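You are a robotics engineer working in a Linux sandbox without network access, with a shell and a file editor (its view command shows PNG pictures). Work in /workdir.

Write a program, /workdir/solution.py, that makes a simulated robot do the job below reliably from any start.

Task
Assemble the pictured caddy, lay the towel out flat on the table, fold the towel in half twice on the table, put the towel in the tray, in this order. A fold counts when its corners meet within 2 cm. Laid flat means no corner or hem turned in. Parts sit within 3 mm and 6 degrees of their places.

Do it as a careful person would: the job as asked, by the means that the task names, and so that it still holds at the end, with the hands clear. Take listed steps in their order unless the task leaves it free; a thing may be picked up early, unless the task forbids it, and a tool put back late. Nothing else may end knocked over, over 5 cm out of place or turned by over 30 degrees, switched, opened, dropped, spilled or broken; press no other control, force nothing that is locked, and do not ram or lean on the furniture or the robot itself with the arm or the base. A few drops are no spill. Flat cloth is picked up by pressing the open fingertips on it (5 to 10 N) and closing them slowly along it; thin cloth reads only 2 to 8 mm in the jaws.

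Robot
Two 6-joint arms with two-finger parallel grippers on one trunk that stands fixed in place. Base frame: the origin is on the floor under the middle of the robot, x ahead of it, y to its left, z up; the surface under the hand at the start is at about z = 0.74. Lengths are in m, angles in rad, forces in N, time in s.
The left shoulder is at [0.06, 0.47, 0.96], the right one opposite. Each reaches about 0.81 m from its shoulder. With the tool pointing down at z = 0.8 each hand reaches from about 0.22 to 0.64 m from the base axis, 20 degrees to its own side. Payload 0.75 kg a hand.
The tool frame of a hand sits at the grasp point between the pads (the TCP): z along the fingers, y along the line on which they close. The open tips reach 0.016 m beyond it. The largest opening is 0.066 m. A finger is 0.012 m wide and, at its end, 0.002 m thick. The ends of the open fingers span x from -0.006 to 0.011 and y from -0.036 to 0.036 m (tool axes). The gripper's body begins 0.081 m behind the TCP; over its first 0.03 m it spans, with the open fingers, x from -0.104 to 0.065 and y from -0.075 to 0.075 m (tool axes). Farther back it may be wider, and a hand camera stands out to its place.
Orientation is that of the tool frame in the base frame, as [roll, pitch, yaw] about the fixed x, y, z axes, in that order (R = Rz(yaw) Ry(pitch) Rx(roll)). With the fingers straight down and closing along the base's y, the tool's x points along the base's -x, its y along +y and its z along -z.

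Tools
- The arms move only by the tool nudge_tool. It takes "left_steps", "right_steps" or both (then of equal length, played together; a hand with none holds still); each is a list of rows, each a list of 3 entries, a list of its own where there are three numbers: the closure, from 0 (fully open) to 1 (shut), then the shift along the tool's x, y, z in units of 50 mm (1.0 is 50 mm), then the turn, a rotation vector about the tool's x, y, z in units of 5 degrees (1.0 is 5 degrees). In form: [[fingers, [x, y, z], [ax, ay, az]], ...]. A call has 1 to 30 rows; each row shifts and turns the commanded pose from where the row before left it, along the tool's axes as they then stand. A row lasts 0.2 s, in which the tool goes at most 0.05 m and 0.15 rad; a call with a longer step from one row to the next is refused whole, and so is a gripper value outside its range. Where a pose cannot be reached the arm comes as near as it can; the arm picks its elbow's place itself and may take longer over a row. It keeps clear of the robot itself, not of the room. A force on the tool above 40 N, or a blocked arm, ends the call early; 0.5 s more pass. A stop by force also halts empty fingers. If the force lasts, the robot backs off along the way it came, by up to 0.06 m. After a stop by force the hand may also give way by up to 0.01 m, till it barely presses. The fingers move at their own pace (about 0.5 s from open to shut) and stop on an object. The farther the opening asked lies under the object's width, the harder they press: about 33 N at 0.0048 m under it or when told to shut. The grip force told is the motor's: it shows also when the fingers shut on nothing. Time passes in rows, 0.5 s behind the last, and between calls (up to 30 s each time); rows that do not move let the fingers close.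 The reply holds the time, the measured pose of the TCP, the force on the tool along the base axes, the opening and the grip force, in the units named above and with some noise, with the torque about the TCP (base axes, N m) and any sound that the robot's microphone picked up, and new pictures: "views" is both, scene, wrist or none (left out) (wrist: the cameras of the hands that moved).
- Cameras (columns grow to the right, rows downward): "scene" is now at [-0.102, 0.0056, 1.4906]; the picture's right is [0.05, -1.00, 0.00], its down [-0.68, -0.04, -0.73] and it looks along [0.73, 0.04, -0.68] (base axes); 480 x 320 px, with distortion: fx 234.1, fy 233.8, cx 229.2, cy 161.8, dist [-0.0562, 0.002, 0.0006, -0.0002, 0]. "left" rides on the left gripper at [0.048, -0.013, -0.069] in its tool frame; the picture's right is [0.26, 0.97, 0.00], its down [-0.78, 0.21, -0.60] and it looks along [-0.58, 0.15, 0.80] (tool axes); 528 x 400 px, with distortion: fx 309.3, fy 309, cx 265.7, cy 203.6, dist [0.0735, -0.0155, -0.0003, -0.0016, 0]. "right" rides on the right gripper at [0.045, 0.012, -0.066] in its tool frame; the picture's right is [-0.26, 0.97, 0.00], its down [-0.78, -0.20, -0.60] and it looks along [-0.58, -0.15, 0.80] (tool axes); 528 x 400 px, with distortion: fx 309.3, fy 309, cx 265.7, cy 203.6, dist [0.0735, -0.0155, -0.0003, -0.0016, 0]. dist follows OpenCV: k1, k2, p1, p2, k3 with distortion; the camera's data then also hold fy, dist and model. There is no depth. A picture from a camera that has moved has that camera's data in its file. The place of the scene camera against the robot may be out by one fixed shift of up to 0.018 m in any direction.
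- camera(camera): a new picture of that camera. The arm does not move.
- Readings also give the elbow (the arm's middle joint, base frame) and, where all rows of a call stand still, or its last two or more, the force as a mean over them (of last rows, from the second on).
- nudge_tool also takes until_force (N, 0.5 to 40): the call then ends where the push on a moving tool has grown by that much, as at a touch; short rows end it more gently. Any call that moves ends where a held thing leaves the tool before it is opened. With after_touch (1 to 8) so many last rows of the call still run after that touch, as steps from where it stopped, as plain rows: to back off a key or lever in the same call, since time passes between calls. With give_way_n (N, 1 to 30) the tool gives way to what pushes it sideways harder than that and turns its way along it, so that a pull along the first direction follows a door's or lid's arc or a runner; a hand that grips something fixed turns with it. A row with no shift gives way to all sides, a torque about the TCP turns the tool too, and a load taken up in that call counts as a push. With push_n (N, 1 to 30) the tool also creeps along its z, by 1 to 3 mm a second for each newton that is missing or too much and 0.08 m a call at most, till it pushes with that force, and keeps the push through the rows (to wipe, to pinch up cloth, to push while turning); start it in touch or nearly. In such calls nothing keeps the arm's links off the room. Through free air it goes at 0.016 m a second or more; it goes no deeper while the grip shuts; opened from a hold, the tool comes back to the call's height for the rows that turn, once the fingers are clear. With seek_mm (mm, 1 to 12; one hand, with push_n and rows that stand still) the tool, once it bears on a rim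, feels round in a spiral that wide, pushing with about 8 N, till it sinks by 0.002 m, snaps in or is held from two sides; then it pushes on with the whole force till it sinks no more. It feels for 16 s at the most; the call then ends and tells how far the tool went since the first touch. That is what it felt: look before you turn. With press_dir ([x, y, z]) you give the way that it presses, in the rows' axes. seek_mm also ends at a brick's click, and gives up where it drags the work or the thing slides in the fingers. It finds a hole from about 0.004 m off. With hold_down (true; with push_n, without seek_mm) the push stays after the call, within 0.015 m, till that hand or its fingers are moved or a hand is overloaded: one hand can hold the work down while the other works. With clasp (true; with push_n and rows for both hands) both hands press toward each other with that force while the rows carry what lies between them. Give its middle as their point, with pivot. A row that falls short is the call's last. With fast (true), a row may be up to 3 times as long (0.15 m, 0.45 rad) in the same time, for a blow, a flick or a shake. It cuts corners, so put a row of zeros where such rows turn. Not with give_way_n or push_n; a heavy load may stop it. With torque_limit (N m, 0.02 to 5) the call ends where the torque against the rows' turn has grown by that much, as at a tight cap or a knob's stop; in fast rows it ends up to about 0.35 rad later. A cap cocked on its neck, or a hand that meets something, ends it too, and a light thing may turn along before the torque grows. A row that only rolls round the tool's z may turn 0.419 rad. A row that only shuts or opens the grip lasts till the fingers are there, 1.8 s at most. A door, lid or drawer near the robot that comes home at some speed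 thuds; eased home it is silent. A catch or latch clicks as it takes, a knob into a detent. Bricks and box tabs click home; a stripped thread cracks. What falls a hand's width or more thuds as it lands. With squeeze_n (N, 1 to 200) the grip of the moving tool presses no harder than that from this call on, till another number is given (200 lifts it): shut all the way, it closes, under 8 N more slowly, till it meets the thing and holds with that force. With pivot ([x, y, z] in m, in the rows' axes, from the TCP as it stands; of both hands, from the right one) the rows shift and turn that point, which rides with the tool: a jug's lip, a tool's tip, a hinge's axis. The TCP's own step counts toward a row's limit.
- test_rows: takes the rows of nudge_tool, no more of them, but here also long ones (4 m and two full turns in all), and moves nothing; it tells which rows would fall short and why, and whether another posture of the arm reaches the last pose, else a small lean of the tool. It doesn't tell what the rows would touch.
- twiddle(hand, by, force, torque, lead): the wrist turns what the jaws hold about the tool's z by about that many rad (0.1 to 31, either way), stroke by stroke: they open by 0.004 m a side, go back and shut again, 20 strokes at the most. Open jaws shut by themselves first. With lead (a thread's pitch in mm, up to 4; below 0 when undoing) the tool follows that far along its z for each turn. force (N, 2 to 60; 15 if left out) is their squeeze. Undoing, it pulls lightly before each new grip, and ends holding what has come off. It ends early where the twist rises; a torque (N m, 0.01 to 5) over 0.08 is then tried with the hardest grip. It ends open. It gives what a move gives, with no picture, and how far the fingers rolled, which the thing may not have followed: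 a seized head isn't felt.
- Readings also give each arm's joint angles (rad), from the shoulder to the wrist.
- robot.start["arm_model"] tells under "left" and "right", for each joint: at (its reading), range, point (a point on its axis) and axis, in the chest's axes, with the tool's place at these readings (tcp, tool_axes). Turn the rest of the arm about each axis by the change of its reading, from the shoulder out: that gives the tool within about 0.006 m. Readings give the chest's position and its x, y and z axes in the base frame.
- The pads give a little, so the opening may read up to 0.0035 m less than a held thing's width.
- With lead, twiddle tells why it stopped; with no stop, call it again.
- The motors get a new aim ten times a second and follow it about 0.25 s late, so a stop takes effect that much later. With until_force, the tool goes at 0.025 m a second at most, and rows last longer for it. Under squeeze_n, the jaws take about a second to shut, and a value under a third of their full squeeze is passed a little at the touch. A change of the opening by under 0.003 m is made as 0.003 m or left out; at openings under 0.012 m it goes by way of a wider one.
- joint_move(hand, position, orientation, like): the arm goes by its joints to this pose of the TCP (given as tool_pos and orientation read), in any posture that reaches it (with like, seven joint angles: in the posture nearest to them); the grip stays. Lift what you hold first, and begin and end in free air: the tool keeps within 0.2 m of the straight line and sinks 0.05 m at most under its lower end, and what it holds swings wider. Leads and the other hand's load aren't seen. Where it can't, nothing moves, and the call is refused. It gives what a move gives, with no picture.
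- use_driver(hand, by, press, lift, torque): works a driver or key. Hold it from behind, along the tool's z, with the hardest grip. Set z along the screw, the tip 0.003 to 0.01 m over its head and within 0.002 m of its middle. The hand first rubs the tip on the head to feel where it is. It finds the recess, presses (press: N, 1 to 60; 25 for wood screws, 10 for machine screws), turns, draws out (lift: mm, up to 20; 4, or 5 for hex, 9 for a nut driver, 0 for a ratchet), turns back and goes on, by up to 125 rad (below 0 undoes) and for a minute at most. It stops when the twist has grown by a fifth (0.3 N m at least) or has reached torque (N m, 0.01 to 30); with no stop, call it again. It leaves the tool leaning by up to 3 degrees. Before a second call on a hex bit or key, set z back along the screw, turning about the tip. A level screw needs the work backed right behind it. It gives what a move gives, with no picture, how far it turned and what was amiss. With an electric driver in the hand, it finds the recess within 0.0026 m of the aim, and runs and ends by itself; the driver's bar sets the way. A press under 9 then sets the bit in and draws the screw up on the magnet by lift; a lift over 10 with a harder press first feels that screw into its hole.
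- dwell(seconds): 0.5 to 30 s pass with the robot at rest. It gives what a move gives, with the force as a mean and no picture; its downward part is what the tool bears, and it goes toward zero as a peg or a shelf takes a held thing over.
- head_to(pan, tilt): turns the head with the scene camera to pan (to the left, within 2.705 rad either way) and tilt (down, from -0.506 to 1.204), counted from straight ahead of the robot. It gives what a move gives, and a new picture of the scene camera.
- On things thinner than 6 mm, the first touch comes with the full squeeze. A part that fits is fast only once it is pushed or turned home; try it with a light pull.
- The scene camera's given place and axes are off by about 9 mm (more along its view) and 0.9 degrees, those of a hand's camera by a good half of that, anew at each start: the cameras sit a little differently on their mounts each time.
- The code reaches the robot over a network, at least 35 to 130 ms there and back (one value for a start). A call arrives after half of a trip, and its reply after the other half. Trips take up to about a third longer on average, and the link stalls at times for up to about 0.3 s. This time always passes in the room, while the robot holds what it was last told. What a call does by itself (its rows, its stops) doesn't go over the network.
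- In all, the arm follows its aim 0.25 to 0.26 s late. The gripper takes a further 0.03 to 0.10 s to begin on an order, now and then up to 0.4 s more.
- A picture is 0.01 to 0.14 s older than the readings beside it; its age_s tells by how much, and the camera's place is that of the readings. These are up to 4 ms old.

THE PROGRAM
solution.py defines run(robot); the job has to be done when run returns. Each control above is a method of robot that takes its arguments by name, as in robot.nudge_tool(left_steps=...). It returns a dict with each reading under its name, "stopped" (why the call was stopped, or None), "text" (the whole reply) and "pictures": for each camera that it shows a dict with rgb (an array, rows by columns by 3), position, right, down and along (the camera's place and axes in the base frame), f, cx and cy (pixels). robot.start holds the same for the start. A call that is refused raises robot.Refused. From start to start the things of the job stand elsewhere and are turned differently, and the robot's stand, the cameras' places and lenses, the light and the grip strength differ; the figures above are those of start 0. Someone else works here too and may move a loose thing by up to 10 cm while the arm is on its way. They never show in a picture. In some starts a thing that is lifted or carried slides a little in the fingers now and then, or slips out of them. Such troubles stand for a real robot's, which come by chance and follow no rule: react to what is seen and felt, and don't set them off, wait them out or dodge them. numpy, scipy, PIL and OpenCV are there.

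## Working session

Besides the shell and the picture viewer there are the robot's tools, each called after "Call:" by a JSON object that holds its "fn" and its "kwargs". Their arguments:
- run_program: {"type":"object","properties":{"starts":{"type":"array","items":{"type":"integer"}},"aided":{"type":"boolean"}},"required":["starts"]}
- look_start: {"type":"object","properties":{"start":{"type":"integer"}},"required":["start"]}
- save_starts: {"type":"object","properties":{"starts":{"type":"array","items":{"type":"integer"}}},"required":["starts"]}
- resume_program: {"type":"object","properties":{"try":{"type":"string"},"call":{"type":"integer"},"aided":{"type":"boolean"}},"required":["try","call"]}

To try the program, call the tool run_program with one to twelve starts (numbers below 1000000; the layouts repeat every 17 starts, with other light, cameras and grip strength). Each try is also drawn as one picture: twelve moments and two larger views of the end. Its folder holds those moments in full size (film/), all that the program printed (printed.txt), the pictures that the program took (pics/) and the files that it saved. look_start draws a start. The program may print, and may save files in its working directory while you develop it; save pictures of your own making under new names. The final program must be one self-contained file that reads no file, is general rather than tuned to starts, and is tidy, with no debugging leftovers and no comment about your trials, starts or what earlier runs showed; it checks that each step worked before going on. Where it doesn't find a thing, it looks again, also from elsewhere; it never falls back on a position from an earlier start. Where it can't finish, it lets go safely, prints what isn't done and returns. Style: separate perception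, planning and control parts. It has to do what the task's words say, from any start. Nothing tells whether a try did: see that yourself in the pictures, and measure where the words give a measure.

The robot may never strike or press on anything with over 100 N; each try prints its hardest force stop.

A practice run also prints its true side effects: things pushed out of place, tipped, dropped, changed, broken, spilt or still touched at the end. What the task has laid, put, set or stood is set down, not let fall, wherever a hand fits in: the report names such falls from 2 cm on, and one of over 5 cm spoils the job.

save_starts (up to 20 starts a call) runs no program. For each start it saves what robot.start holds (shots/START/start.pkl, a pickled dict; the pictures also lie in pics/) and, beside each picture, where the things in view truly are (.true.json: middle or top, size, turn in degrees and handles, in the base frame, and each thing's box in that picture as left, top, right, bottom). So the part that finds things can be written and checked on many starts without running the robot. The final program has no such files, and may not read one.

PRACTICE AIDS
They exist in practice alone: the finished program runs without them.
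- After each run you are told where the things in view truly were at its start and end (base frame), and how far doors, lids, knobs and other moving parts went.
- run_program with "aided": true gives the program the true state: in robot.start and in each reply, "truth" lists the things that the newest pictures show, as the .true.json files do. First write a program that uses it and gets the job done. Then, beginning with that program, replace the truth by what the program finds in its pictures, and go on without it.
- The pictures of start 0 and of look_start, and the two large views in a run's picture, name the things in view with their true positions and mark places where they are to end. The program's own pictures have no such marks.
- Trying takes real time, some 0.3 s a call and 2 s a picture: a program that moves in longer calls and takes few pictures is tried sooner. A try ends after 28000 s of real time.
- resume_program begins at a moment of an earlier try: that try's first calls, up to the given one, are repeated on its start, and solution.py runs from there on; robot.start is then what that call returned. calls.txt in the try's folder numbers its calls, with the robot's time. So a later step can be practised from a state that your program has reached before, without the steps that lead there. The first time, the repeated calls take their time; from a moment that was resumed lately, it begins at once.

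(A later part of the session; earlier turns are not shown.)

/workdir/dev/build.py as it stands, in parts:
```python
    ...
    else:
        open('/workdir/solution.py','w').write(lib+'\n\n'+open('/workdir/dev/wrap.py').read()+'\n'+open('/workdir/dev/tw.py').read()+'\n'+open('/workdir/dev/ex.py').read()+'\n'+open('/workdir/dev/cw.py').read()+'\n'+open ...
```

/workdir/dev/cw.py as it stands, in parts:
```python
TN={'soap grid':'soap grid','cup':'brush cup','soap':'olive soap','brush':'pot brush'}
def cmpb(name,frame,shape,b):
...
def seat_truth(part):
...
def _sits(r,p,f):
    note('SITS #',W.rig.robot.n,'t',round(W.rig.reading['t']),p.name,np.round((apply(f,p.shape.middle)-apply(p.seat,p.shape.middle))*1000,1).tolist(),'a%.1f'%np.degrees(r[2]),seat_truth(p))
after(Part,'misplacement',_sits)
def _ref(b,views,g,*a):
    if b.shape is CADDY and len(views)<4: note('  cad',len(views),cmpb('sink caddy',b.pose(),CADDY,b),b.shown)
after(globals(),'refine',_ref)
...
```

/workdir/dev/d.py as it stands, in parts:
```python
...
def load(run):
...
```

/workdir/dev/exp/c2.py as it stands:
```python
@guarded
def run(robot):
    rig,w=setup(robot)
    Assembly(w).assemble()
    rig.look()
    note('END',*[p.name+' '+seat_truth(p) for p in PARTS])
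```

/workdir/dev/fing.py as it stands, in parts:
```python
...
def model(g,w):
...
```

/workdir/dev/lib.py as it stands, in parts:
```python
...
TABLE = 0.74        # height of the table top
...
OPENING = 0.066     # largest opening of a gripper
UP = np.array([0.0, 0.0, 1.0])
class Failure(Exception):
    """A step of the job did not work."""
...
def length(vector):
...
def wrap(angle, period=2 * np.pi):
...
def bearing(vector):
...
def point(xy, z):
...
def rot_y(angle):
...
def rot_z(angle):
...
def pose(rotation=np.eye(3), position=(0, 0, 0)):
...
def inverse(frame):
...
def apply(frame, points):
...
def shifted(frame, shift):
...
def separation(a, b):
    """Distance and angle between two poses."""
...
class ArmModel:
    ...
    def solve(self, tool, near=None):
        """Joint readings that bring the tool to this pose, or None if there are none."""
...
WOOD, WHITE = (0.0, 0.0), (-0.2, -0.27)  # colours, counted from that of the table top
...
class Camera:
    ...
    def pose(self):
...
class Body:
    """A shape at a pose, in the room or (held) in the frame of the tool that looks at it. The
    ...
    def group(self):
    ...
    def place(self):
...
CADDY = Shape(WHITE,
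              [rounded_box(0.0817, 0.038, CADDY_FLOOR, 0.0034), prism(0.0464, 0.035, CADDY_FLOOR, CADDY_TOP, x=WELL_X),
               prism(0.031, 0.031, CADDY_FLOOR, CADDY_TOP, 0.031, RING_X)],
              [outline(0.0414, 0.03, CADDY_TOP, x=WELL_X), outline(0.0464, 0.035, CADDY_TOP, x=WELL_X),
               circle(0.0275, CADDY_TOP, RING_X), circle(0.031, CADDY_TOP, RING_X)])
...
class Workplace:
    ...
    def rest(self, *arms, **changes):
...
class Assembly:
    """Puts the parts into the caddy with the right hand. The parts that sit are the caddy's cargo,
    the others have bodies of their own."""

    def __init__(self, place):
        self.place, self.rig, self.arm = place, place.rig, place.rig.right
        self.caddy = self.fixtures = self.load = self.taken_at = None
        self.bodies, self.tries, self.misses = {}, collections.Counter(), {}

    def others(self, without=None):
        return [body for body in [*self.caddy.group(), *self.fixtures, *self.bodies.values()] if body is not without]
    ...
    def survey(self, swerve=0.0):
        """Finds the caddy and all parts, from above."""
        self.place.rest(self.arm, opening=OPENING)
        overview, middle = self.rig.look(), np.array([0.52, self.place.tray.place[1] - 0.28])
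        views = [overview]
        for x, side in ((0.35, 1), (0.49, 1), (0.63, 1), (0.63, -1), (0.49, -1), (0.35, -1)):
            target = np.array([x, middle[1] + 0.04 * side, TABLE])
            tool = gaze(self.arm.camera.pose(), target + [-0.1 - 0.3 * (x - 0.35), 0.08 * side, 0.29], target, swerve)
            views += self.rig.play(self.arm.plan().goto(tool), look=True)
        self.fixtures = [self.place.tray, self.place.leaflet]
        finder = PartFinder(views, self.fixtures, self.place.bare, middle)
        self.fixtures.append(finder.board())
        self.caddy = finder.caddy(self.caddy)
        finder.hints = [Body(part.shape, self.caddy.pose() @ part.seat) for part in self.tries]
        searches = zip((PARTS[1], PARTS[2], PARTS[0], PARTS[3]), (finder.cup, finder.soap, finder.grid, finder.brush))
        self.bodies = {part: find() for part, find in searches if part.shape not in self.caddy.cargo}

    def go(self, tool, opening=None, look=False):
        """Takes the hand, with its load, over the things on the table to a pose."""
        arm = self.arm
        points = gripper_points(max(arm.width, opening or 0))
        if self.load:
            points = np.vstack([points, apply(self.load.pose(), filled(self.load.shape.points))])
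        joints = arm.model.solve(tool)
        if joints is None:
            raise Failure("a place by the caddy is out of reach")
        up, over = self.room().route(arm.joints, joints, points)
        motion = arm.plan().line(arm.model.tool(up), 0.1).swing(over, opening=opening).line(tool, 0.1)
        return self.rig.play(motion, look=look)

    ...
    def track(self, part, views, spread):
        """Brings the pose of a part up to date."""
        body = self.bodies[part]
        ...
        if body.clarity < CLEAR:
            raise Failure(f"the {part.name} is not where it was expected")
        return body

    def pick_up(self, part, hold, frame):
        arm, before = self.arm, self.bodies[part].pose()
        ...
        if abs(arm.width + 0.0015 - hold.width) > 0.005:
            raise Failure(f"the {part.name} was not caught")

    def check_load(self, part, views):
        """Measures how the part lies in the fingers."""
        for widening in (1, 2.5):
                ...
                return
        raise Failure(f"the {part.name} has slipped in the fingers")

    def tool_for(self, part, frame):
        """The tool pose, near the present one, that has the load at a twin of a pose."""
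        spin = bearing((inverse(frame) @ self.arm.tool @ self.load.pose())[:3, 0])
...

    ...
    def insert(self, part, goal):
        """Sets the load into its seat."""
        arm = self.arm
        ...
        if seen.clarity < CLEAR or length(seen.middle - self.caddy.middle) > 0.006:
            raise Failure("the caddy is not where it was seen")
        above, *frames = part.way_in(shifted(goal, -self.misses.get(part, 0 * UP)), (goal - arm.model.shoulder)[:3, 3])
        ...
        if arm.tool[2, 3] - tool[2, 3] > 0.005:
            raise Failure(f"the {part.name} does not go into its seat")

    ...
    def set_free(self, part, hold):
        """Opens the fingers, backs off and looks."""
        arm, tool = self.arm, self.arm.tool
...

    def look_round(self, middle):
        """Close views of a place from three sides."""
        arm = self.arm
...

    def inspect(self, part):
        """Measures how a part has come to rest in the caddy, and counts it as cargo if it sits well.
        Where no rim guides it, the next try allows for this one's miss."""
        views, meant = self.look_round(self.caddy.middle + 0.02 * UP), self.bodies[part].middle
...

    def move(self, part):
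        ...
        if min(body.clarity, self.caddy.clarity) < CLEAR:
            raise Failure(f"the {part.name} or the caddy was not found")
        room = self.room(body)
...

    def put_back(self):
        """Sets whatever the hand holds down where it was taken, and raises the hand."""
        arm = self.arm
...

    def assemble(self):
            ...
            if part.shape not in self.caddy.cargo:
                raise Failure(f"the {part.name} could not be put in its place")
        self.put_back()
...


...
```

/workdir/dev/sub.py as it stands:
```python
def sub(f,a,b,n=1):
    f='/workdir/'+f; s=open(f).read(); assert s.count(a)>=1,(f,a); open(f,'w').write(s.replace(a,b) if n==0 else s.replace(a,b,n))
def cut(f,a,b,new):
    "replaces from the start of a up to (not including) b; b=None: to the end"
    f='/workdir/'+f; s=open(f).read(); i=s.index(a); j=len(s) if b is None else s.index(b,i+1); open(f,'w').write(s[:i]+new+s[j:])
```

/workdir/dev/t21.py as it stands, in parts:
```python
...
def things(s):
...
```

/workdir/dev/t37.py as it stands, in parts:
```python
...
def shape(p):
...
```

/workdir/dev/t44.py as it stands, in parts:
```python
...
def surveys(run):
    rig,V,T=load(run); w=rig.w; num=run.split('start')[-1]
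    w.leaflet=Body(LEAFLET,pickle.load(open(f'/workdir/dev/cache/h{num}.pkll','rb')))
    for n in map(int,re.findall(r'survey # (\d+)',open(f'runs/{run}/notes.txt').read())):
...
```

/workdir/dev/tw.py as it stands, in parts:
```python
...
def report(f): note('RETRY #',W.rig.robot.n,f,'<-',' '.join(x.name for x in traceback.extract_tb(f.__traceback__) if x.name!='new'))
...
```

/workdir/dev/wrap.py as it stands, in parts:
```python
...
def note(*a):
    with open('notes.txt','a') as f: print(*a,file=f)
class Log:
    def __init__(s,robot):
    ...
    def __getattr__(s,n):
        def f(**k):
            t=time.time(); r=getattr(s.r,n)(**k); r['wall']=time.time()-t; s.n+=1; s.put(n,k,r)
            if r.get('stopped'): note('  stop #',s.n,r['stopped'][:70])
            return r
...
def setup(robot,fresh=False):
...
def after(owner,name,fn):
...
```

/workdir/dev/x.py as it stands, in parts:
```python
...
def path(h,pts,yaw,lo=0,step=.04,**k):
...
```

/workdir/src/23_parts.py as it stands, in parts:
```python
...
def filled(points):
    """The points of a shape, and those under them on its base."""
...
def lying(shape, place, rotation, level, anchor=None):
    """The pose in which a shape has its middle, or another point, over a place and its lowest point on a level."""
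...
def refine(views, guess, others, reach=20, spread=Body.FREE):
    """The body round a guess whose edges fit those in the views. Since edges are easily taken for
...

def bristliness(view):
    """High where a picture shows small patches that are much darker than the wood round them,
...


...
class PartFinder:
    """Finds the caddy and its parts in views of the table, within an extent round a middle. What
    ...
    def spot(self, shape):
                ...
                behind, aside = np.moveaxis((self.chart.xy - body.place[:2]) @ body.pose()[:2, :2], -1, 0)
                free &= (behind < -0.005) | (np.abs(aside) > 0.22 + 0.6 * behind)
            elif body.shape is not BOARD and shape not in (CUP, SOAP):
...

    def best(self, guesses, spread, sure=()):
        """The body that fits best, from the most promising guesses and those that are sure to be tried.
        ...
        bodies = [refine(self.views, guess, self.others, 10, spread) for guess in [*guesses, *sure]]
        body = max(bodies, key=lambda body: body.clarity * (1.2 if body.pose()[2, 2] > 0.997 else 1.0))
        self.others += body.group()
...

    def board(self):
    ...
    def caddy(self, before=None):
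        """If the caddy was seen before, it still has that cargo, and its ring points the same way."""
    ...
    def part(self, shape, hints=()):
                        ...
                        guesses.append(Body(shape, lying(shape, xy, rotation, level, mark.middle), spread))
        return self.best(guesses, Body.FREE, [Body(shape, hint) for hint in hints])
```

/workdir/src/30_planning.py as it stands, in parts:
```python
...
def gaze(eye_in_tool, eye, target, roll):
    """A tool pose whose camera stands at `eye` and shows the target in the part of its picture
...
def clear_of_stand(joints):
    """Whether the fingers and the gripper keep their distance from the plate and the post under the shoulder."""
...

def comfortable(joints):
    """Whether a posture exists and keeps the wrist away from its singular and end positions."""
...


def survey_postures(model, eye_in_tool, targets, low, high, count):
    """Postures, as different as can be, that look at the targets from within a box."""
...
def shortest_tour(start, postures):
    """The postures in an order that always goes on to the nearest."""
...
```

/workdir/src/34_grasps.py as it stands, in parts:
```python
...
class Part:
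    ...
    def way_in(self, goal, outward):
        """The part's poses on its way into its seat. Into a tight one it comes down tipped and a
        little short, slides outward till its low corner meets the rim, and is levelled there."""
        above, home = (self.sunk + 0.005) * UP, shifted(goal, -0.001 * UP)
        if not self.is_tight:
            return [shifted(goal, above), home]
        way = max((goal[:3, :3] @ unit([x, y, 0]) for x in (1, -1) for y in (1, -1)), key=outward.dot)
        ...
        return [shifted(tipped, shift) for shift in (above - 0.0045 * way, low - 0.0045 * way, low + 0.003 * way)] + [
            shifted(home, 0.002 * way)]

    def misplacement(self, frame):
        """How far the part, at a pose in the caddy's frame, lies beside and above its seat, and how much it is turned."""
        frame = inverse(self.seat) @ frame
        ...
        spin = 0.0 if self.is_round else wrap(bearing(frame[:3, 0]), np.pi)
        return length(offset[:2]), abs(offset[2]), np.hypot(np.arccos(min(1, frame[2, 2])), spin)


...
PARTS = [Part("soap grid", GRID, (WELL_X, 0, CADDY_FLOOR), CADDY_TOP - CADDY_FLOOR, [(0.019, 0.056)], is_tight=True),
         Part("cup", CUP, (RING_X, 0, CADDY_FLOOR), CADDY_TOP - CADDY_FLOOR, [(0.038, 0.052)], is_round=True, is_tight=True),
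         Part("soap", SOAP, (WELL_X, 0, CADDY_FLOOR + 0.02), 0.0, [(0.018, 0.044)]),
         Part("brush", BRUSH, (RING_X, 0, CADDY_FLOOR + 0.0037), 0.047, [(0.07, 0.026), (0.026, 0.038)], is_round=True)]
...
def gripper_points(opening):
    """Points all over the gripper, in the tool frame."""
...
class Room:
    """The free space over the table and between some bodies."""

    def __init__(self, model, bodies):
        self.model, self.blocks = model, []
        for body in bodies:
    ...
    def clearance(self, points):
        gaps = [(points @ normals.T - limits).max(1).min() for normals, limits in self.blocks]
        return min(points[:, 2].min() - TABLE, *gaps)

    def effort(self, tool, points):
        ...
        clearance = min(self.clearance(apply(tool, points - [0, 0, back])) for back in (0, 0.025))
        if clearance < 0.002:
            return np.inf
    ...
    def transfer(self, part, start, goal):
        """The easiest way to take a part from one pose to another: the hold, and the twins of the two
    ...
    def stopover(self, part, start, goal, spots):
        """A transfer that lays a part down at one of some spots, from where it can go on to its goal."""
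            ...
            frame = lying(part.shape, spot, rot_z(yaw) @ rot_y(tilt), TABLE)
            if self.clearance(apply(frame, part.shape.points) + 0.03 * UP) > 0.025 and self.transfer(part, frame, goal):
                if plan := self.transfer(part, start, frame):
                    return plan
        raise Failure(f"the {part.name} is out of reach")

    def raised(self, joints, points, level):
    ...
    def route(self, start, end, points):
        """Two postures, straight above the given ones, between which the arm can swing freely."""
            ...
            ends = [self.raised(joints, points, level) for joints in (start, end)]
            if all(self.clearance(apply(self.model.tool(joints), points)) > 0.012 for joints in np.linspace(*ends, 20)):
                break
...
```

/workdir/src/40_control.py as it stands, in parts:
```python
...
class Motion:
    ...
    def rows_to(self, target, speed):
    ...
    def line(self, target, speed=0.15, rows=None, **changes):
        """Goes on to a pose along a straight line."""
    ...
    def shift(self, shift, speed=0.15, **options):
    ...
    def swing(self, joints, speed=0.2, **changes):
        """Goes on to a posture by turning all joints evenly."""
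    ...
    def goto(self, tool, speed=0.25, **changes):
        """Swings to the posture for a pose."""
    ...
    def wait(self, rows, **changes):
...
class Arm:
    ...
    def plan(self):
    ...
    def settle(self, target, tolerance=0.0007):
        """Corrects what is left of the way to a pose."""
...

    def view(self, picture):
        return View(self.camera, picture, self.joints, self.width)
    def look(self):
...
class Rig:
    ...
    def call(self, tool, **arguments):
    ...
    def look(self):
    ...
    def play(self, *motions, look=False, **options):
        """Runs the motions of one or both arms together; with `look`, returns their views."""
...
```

```bash
cd /workdir; cat > /tmp/e.py <<'E'
import sys; sys.path.insert(0,'/workdir/dev')
from sub import *
sub('src/23_parts.py','''(behind < -0.005) | (np.abs(aside) > 0.22 + 0.6 * behind)''','''(behind < (-0.035 if shape.colour == WHITE else -0.005)) | (np.abs(aside) > 0.23 + 0.6 * behind)''')
sub('src/23_parts.py','1.2 if body.pose()[2, 2] > 0.997','1.2 if abs(body.pose()[2, 2]) > 0.997')
sub('src/23_parts.py','''def bristliness(view):''','''def above_table(body):
    """The body, raised by as much as it reaches into the table."""
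    depth = TABLE - apply(body.pose(), filled(body.shape.points))[:, 2].min()
    body.origin = shifted(body.origin, max(0.0, depth) * UP)
    return body


def bristliness(view):''')
sub('src/23_parts.py','''        return self.best(guesses, Body.FREE, [Body(shape, hint) for hint in hints])''','''        return above_table(self.best(guesses, Body.FREE, [Body(shape, hint) for hint in hints]))''')

sub('src/34_grasps.py','''    """The free space over the table and between some bodies."""

    def __init__(self, model, bodies):
        self.model, self.blocks = model, []''','''    """The free space over the table and between some bodies. The gripper keeps a `margin` from them."""

    def __init__(self, model, bodies, margin=0.002):
        self.model, self.margin, self.blocks = model, margin, []''')
sub('src/34_grasps.py','''        return min(points[:, 2].min() - TABLE, *gaps)''','''        return min([points[:, 2].min() - TABLE + self.margin, *gaps])''')
sub('src/34_grasps.py','''        if clearance < 0.002:''','''        if clearance < self.margin:''')
sub('src/34_grasps.py','''            if self.clearance(apply(frame, part.shape.points) + 0.03 * UP) > 0.025 and self.transfer(part, frame, goal):
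                if plan := self.transfer(part, start, frame):
                    return plan
        raise Failure(f"the {part.name} is out of reach")
''','''            swerved = (lying(part.shape, spot, rot_z(yaw + swerve) @ rot_y(tilt), TABLE) for swerve in (-0.15, 0.15))
            if self.clearance(apply(frame, part.shape.points) + 0.03 * UP) > 0.025 and all(
                    self.transfer(part, each, goal) for each in swerved) and (plan := self.transfer(part, start, frame)):
                return plan
        return None
''')
sub('src/34_grasps.py','''            if all(self.clearance(apply(self.model.tool(joints), points)) > 0.012 for joints in np.linspace(*ends, 20)):''',
'''            if all(self.clearance(apply(self.model.tool(joints), points)) > 0.012 and clear_of_stand(joints)
                   for joints in np.linspace(*ends, 20)[1:-1]):''')
sub('src/30_planning.py','''def comfortable(joints):''','''def overhead_postures(model, eye_in_tool, target, height):
    """Two postures, rolled as far apart as is easy, that look straight down at a target."""
    postures = [model.solve(gaze(eye_in_tool, point(target, height), target, roll)) for roll in np.arange(-3, 3, 0.2)]
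    postures = sorted((joints for joints in postures if comfortable(joints) and abs(joints[5]) < 1.7), key=lambda joints: joints[5])
    if not postures:
        raise Failure("no posture from which to look down")
    return [postures[0], postures[-1]]


def comfortable(joints):''')
E
python3 /tmp/e.py
cat > src/52_caddy.py <<'E'
# ======================================================================================
# The task: the caddy
# ======================================================================================

TRACKED = (1e-5, 1e-5, 0.05, 0.004, 0.004, 0.0005)    # how far a thing may lie from where it was last seen
STANDING = (1e-5, 1e-5, 0.03, 0.003, 0.003, 1e-5)     # the same for one that stands on a known level
RELEASED = (0.06, 0.06, 0.04, 0.003, 0.003, 0.002)    # for a part that was let go
IN_HAND = (0.04, 0.08, 0.03, 0.003, 0.001, 0.002)     # and for a part between the fingers
CLEAR = 0.07  # the least clarity of a body that is truly there


class Assembly:
    """Puts the parts into the caddy with the right hand. The parts that sit are the caddy's cargo,
    the others have bodies of their own."""

    def __init__(self, place):
        self.place, self.rig, self.arm = place, place.rig, place.rig.right
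        self.caddy = self.fixtures = self.load = self.taken_at = None
        self.bodies, self.last_at, self.tries, self.misses = {}, {}, collections.Counter(), {}

    def others(self, without=None):
        return [body for body in [*self.caddy.group(), *self.fixtures, *self.bodies.values()] if body is not without]

    def hints(self, part):
        """Poses at or under which a part that has been handled may be."""
        return [self.last_at[part]] * (part in self.last_at) + [self.caddy.pose() @ part.seat] * (part in self.tries) \
            if part in self.last_at else []

    def survey(self, swerve=0.0):
        """Finds the caddy and all parts, from above."""
        self.place.rest(self.arm, opening=OPENING)
        overview, middle = self.rig.look(), np.array([0.52, self.place.tray.place[1] - 0.28])
        views = [overview]
        for x, side in ((0.35, 1), (0.49, 1), (0.63, 1), (0.63, -1), (0.49, -1), (0.35, -1)):
            target = np.array([x, middle[1] + 0.04 * side, TABLE])
            tool = gaze(self.arm.camera.pose(), target + [-0.1 - 0.3 * (x - 0.35), 0.08 * side, 0.29], target, swerve)
            views += self.rig.play(self.arm.plan().goto(tool), look=True)
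        self.fixtures = [self.place.tray, self.place.leaflet]
        finder = PartFinder(views, self.fixtures, self.place.bare, middle, 0.36)
        self.fixtures.append(finder.board())
        self.caddy = finder.caddy(self.caddy)
        self.bodies = {part: finder.part(part.shape, self.hints(part)) for part in (PARTS[1], PARTS[2], PARTS[0], PARTS[3])
                       if part.shape not in self.caddy.cargo}

    def go(self, tool, opening=None, look=False):
        """Takes the hand, with its load, low over the things on the table to a pose."""
        arm, joints = self.arm, self.arm.model.solve(tool)
        if joints is None:
            raise Failure("a place by the caddy is out of reach")
        up, over = Room(arm.model, self.others()).route(arm.joints, joints, self.bulk(opening))
        motion = arm.plan().line(arm.model.tool(up), 0.1).swing(over, opening=opening).line(tool, 0.1)
        return self.rig.play(motion, look=look)

    def bulk(self, opening=None):
        """Points all over the gripper and its load, in the tool frame."""
        points = gripper_points(max(self.arm.width, opening or 0))
        return np.vstack([points, apply(self.load.pose(), filled(self.load.shape.points))]) if self.load else points

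    def look_from(self, postures):
        return [self.go(self.arm.model.tool(joints), OPENING, look=True)[0] for joints in shortest_tour(self.arm.joints, postures)]

    def look_round(self, middle):
        """Close views of a place from three sides."""
        low, high = point(middle - [0.13, 0.12, 0], TABLE + 0.21), point(middle + [0.12, 0.12, 0], TABLE + 0.23)
        return self.look_from(survey_postures(self.arm.model, self.arm.camera.pose(), [middle], low, high, 3))

    def examine(self, part):
        """Finds a part anew, from close by."""
        body = self.bodies[part]
        views = self.look_round(body.middle)
        finder = PartFinder(views, self.others(body), self.place.bare, body.middle, 0.1)
        self.bodies[part] = finder.part(part.shape, [body.pose()])

    def track(self, part, views, spread):
        """Brings the pose of a part up to date."""
        body = self.bodies[part]
        body = self.bodies[part] = above_table(refine(views, body, self.others(body), 40, spread))
        if body.clarity < CLEAR:
            raise Failure(f"the {part.name} is not where it was expected")
        return body

    def behind(self, tool):
        for back in (0.07, 0.055, 0.04):
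            if comfortable(self.arm.model.solve(moved := tool @ pose(position=(back / 4, 0, -back)))):
                return moved
        return shifted(tool, 0.03 * UP)

    def pick_up(self, part, hold, frame):
        arm, before = self.arm, self.bodies[part].pose()
        views = self.go(self.behind(frame @ inverse(hold.frame)), hold.opening, look=True)
        change = self.track(part, views, TRACKED).pose() @ inverse(before)
        rotation, grip = change[:3, :3] @ frame[:3, :3], hold.height * UP
        if part.is_round and before[2, 2] > 0.9:
            rotation = frame[:3, :3]
        tool = pose(rotation, apply(change @ before, grip) - rotation @ grip) @ inverse(hold.frame)
        self.last_at[part] = change @ before
        self.rig.play(arm.plan().line(tool @ pose(position=(0, 0, -0.03)), 0.1).line(tool, 0.05))
        arm.settle(tool, 0.0015)
        if separation(arm.tool, tool)[0] > 0.005:
            raise Failure(f"the fingers do not get down to the {part.name}")
        self.rig.grip([arm], 0.0, 4)
        if abs(arm.width + 0.0015 - hold.width) > 0.005:
            raise Failure(f"the {part.name} was not caught")
        self.load, self.taken_at = Body(part.shape, hold.frame, held=True), arm.tool
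        del self.bodies[part]
        self.rig.play(arm.plan().shift(0.015 * UP, 0.06))

    def check_load(self, part, views):
        """Measures how the part lies in the fingers."""
        near, far = (refine(views, self.load, [], 60, widening * np.array(IN_HAND)) for widening in (1, 2.5))
        self.load = far if far.clarity > 1.15 * near.clarity else near
        if self.load.clarity < 1.5 * CLEAR:
            raise Failure(f"the {part.name} has slipped in the fingers")

    def tool_for(self, part, frame):
        """The tool pose, near the present one, that has the load at a twin of a pose."""
        spin = bearing((inverse(frame) @ self.arm.tool @ self.load.pose())[:3, 0])
        spin = spin if part.is_round else np.round(spin / np.pi) * np.pi
        return frame @ pose(rot_z(spin)) @ inverse(self.load.pose())

    def beside(self, goal):
        """A pose next to the one that has the load at a goal, from which the hand's camera sees
        the caddy past the load."""
        room, bulk = Room(self.arm.model, self.others()), self.bulk()
        for height, across in itertools.product(np.arange(0.04, 0.13, 0.015), (0.55, -0.6, 0.3, -0.3, 0.0)):
            tool = shifted(goal, (TABLE + height - goal[2, 3]) * UP) @ inverse(self.load.pose())
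            camera = tool @ self.arm.camera.pose()
            toward, sight = self.caddy.middle - camera[:3, 3], camera[:3, :3] @ [across, -0.42, 1.0]
            tool = shifted(tool, toward - sight * toward[2] / sight[2])
            if comfortable(self.arm.model.solve(tool)) and room.clearance(apply(tool, bulk)) > 0.01:
                return tool
        return shifted(goal, 0.07 * UP) @ inverse(self.load.pose())

    def insert(self, part, goal):
        """Sets the load into its seat."""
        arm, before = self.arm, self.caddy
        views = self.go(self.beside(goal), look=True)
        self.check_load(part, views)
        self.caddy = refine(views, before, [self.load, *self.bodies.values()], 25, STANDING)
        if self.caddy.clarity < CLEAR or length(self.caddy.middle - before.middle) > 0.006:
            raise Failure("the caddy is not where it was seen")
        goal = shifted(self.caddy.pose() @ inverse(before.pose()) @ goal, -self.misses.get(part, 0 * UP))
        above, *frames = part.way_in(goal, (goal - arm.model.shoulder)[:3, 3])
        self.check_load(part, self.go(self.tool_for(part, above), look=True))
        arm.settle(self.tool_for(part, above), 0.0008)
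        motion = arm.plan()
        for frame in frames:
            tool = self.tool_for(part, frame)
            motion.line(tool, rows=max(3, motion.rows_to(tool, 0.03))).wait(1)
        self.rig.play(motion)
        if part.is_tight:
            arm.settle(tool, 0.0015)
        else:
            arm.land(tool)
        if arm.tool[2, 3] - tool[2, 3] > 0.005:
            raise Failure(f"the {part.name} does not go into its seat")

    def set_down(self, tool):
        self.go(shifted(tool, 0.012 * UP))
        self.rig.play(self.arm.plan().line(tool, 0.03))

    def set_free(self, part, hold):
        """Opens the fingers, backs off and looks."""
        arm, tool = self.arm, self.arm.tool
        self.last_at[part] = tool @ self.load.pose()
        self.bodies[part], self.load = Body(part.shape, self.last_at[part]), None
        self.rig.grip([arm], hold.opening, 4)
        motion = arm.plan().line(tool @ pose(position=(0, 0, -0.03)), 0.06).line(self.behind(tool), 0.1)
        return self.rig.play(motion, look=True)

    def inspect(self, part):
        """Measures how a part has come to rest in the caddy, and counts it as cargo if it sits well.
        Where no rim guides it, its offset is measured from straight above, and the next try allows for it."""
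        views = self.look_round(self.caddy.middle + 0.02 * UP)
        for _ in range(2):
            body = self.track(part, views, RELEASED)
            self.caddy = refine(views, self.caddy, self.bodies.values(), 25, STANDING)
        frame = inverse(self.caddy.pose()) @ body.pose()
        offset, tilt, spin = part.misplacement(frame)
        seated = abs(offset[2]) < 0.004 and tilt < 0.06
        if seated and not part.is_tight:
            frame = part.seat @ pose(rot_z(spin), offset * [1, 1, 0])
            views = self.look_from(overhead_postures(self.arm.model, self.arm.camera.pose(), body.middle, TABLE + 0.21))
            self.bodies[part] = Body(part.shape, self.caddy.pose() @ frame)
            body = self.track(part, views, STANDING)
            self.caddy = refine(views, self.caddy, self.bodies.values(), 25, STANDING)
            frame = inverse(self.caddy.pose()) @ body.pose()
            offset, _, spin = part.misplacement(frame)
            miss = np.clip(self.caddy.pose()[:3, :3] @ offset, -0.002, 0.002) * [1, 1, 0]
            self.misses[part] = self.misses.get(part, 0 * UP) + 0.5 * miss
        allowed = 0.0035 if part.is_tight else min(0.0027, 0.0017 + 0.0002 * self.tries[part])
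        if seated and length(offset[:2]) < allowed and abs(spin) < 0.07:
            self.caddy.cargo[part.shape] = frame
            del self.bodies[part]

    def choose(self, part):
        """A transfer that takes a part to its seat or else to a place from where it can be taken
        there, and whether it is the first. Only if it has to be, the fingers brush other things."""
        body, goal = self.bodies[part], self.caddy.pose() @ part.seat
        spots = [body.middle[:2] * [0, 1] + [x, y] for y in np.arange(0, -0.3, -0.04) for x in (0.5, 0.44)]
        for margin in (0.002, -0.004):
            room = Room(self.arm.model, self.others(body), margin)
            if transfer := room.transfer(part, body.pose(), goal):
                return *transfer, True
            if transfer := room.stopover(part, body.pose(), goal, spots):
                return *transfer, False
        raise Failure(f"the {part.name} is out of reach")

    def move(self, part):
        """Takes a part one stage toward its seat."""
        if self.bodies[part].pose()[2, 2] < 0.95 or self.bodies[part].clarity < 1.3 * CLEAR:
            self.examine(part)
        if min(self.bodies[part].clarity, self.caddy.clarity) < CLEAR:
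            raise Failure(f"the {part.name} or the caddy was not found")
        hold, start, end, direct = self.choose(part)
        self.pick_up(part, hold, start)
        if direct:
            self.tries[part] += 1
            self.insert(part, end)
            self.set_free(part, hold)
            self.inspect(part)
        else:
            self.check_load(part, self.go(shifted(end @ inverse(hold.frame), 0.02 * UP), look=True))
            self.set_down(self.tool_for(part, end))
            self.track(part, self.set_free(part, hold), Body.FREE)

    def put_back(self):
        """Sets whatever the hand holds down where it was taken, and raises the hand."""
        arm = self.arm
        if self.load:
            with contextlib.suppress(Failure):
                if arm.holds and self.rig.wait() and arm.width > 0.02:
                    self.set_down(self.taken_at)
            part = next(part for part in PARTS if part.shape is self.load.shape)
            self.last_at[part], self.load = arm.tool @ self.load.pose(), None
        self.rig.grip([arm], min(OPENING, max(arm.opening, arm.width + 0.015)), 4)
        raised = Room(arm.model, []).raised(arm.joints, gripper_points(OPENING), TABLE + 0.12)
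        self.rig.play(arm.plan().line(arm.model.tool(raised), 0.1))

    def assemble(self):
        """Puts in the parts in the leaflet's order. After any trouble it looks at everything anew."""
        lost = True
        for part in PARTS:
            for attempt in range(12):
                try:
                    if lost:
                        self.put_back()
                        self.survey(0.5 * (attempt > 0) * (-1)**attempt)
                    lost = False
                    self.move(part)
                except Failure as failure:
                    lost = True
                    report(failure)
                if self.caddy and part.shape in self.caddy.cargo:
                    break
            else:
                raise Failure(f"the {part.name} could not be put in its place")
        self.put_back()
        self.place.rest(self.arm, opening=OPENING)
E
cat > /tmp/e.py <<'E'
import sys; sys.path.insert(0,'/workdir/dev')
from sub import *
sub('src/52_caddy.py','''        return [self.last_at[part]] * (part in self.last_at) + [self.caddy.pose() @ part.seat] * (part in self.tries) \\
            if part in self.last_at else []
''','''        if part not in self.last_at:
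            return []
        return [self.last_at[part]] + [self.caddy.pose() @ part.seat] * (part in self.tries)
''')
sub('src/52_caddy.py','''                if arm.holds and self.rig.wait() and arm.width > 0.02:''','''                self.rig.call("dwell", seconds=0.5)
                if arm.width > 0.02:''')
sub('src/34_grasps.py','''        """How far the part, at a pose in the caddy's frame, lies beside and above its seat, and how much it is turned."""''','''        """The offset, tilt and spin of the part against its seat, for a pose in the caddy's frame."""''')
sub('src/34_grasps.py','''        return length(offset[:2]), abs(offset[2]), np.hypot(np.arccos(min(1, frame[2, 2])), spin)''','''        return offset, np.arccos(np.clip(frame[2, 2], -1, 1)), spin''')
sub('src/34_grasps.py','''            return [shifted(goal, above), home]''','''            return [shifted(goal, above), goal]''')
sub('src/34_grasps.py','''        above, home = (self.sunk + 0.005) * UP, shifted(goal, -0.001 * UP)''','''        above = (self.sunk + 0.005) * UP''')
sub('src/34_grasps.py','''            shifted(home, 0.002 * way)]''','''            shifted(goal, 0.002 * way - 0.001 * UP)]''')
sub('src/40_control.py','''    def view(self, picture):''','''    def land(self, target):
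        """Comes straight down to a pose again and again, each time allowing for the last miss, till it is met."""
        aim, miss = target, None
        for _ in range(4):
            error = (self.tool - target)[:3, 3] * [1, 1, 0]
            if length(error) < 0.0006:
                return
            aim, miss = aim if miss is None else shifted(aim, -error), error
            self.rig.play(self.plan().shift(0.005 * UP, rows=2).line(shifted(aim, 0.005 * UP), rows=2).line(aim, rows=3))

    def view(self, picture):''')
sub('src/40_control.py','''        aim, miss = target, None
        for _ in range(4):''','''        aim = target
        for landing in range(4):''')
sub('src/40_control.py','''            aim, miss = aim if miss is None else shifted(aim, -error), error
''','''            aim = shifted(aim, -error * (landing > 0))
''')
sub('dev/cw.py',"""'a%.1f'%np.degrees(r[2]),seat_truth(p))""","""'a%.1f'%np.degrees(r[1]),seat_truth(p))""")
sub('dev/cw.py',"""def _ref(""","""after(Assembly,'examine',lambda r,s,p:note(' examine #',W.rig.robot.n,cmpb(TN[p.name],s.bodies[p].pose(),p.shape,s.bodies[p])))
def _ref(""")
sub('dev/cw.py',"if b.shape is CADDY and len(views)<4","if b.shape is CADDY and len(views)<2")
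E
python3 /tmp/e.py; cat dev/t30.py; cat dev/tw.py | head -20; mkdir -p dev/cache_old; mv dev/cache/h*.pkl* dev/cache_old/; cp dev/cache_old/* dev/cache/
```

```text
from d import *
for s in sys.argv[1:]:
    rig,V,T=load(f'033_start{s}'); w=rig.w; w.leaflet=Body(LEAFLET,pickle.load(open(f'cache/h{s}.pkll','rb')))
    P=pickle.load(open(f'cache/parts{s}.pkl','rb')); board,caddy=Body(BOARD,P[0]),Body(CADDY,P[1]); B={p:Body(p.shape,x) for p,x in zip(PARTS,P[2:])}
    m=rig.right.model; out=[]; t0=time.time()
    for p in PARTS:
        b=B.pop(p); room=Room(m,[w.tray,w.leaflet,board,caddy,*B.values()]); goal=caddy.pose()@p.seat; start=b.pose()
        for k in range(2):
            pl=direct=room.transfer(p,start,goal)
            if not pl: pl=room.stopover(p,start,goal,[b.middle[:2]*[0,1]+[x,y] for y in np.arange(0,-.3,-.04) for x in (.5,.44)])
            H,a,e=pl; hold,width=H.frame,H.opening; Ta,Te=a@inverse(hold),e@inverse(hold); qa,qe=m.solve(Ta),m.solve(Te); G=gripper_points(width)
            out.append('%s%s a%.1f w%d [q6 %.1f s%.2f c%d r%.2f > q4 %.1f q5 %.1f q6 %.1f c%d]'%(p.name[-4:],'' if direct else '*%s'%e[:2,3].round(2),np.arctan2(hold[0,2],-hold[2,2]),width*1000,qa[5],stretch(qa),room.clearance(apply(Ta,G))*1000,Ta[2,1],*qe[3:],room.clearance(apply(Te,G))*1000))
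            if direct: break
            start=e
        B[p]=Body(p.shape,goal)
    print(s,' '.join(out).replace('0.','.'),round(time.time()-t0,1))
def truec(): return apply(W.toMine,W.rig.robot.truth['towel']['own_corners']) if 'towel' in W.rig.robot.truth else np.zeros((4,3))
def _pinched(r,rig,poses,op):
    rig.look(); c=truec()
    for a,T in poses.items():
        d=c-a.tips; k=np.linalg.norm(d,axis=1).argmin()
        note('  pinch #',rig.robot.n,a.side[0],'at',mm(fingertips(T)[:2]),'axis',round(np.degrees(bearing(T[:3,1]))),'lean',round(np.degrees(np.arccos(min(1,-T[2,2])))),'w',a.width,'corner',k,mm(d[k]),[mm(x) for j,x in enumerate(d) if j!=k and length(x)<.06],'moved',mm(inverse(T)[:3,:3]@(a.tips-fingertips(T)))[:2])
after(globals(),'pinch',_pinched)
after(Sheet,'__init__',lambda r,s,o:o.area>.035 and note('  sheet',mm(s.sides),'yaw',round(np.degrees(s.yaw)),'flaw',mm(s.flaw),'blunt',mm([t.bluntness for t in s.tips]),'ang',[round(np.degrees(t.angle)) for t in s.tips],'area',round(o.area/TOWEL_LENGTH/TOWEL_WIDTH,2)))
after(globals(),'uppermost_peak',lambda r,*a:note('  left peak on top #',W.rig.robot.n,r))
after(TowelHands,'survey',lambda r,s:corners(W,'survey',False))
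after(Spreading,'trail',lambda r,s:(corners(W,'trail',False),note('  tail',mm(s.lane.local(r[0].place)),'dist',mm(length(r[0].place-s.left.tips[:2])),'angle',round(np.degrees(r[0].angle)))))
after(Spreading,'lay_diagonal',lambda r,s,m:(corners(W,'diagonal',False),note('  peak',mm(r[0].place),round(np.degrees(r[0].angle)))))
after(Spreading,'free_corner',lambda r,s,o:note('  free',mm(r[0].place),round(np.degrees(r[0].angle)),round(r[0].roughness*1000,1)))
def report(f): note('RETRY #',W.rig.robot.n,f,'<-',' '.join(x.name for x in traceback.extract_tb(f.__traceback__) if x.name!='new'))

after(Spreading,'take_long_hem',lambda r,s:note('  span',mm(r)))
```

```bash
cd /workdir; cat > /tmp/e.py <<'E'
import sys; sys.path.insert(0,'/workdir/dev')
from sub import *
sub('src/40_control.py','for landing in range(4):','for _ in range(4):')
sub('src/40_control.py','shifted(aim, -error * (landing > 0))','shifted(aim, -error)')
E
python3 /tmp/e.py; python3 dev/build.py c2; cd dev; (python3 t30.py 0 2 3 4 6 7 > /tmp/o1 2>&1 & python3 t30.py 9 11 12 13 14 16 >/tmp/o2 2>&1; wait); cat /tmp/o1 /tmp/o2 | sed 's/\[q6[^]]*\]//g' 
```

```text
0 grid a-.0 w66  cup a.0 w66  soap a-.0 w66  rush*[ .54 -.62] a1.8 w60  rush a.8 w48  1.7
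2 grid a-.0 w66  cup a.0 w66  soap a-.0 w66  rush*[ .54 -.61] a1.2 w60  rush a1.0 w48  2.2
3 grid a-.0 w66  cup a.0 w66  soap a-.0 w66  rush a.0 w48  0.5
4 grid a-.0 w66  cup a.0 w66  soap a-.0 w66  rush a.9 w37  0.7
6 grid a-.0 w66  cup a.0 w66  soap a-.0 w66  rush a.0 w48  0.3
7 grid a-.0 w66  cup a.0 w66  soap a-.0 w66  rush a.0 w48  0.4
9 grid a-.0 w66  cup a.0 w66  soap a-.0 w66  rush*[ .54 -.56] a-1.9 w60  rush a1.0 w48  2.7
11 grid a-.0 w66  cup a.0 w66  soap a-.2 w66  rush*[ .54 -.58] a-2.0 w49  rush a.9 w48  1.5
12 grid a-.0 w66  cup a.0 w66  soap a-.0 w66  rush*[ .54 -.53] a1.9 w60  rush a1.0 w48  4.2
13 grid a-.0 w66  cup a.0 w66  soap a-.0 w66  rush*[ .54 -.6 ] a2.2 w60  rush a.8 w48  1.5
14 grid a-.0 w66  cup a.0 w66  soap a-.0 w66  rush a.0 w48  0.4
16 grid a-.0 w66  cup a.0 w66  soap a.3 w66  rush a-.1 w48  0.5
```

```bash
cd /workdir; rm dev/cache/h*.pkl*; cat > /tmp/e.py <<'E'
import sys; sys.path.insert(0,'/workdir/dev')
from sub import *
sub('dev/wrap.py',"            if r.get('stopped'): note(","            if r.get('t',0)>LIMIT[0]: raise RuntimeError('time limit')\n            if r.get('stopped'): note(")
sub('dev/wrap.py',"class Log:","LIMIT=[1e9]\nclass Log:")
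sub('dev/exp/c2.py',"    rig,w=setup(robot)","    LIMIT[0]=800; rig,w=setup(robot)")
E
python3 /tmp/e.py; python3 dev/build.py c2
```

```text
(no output)
```

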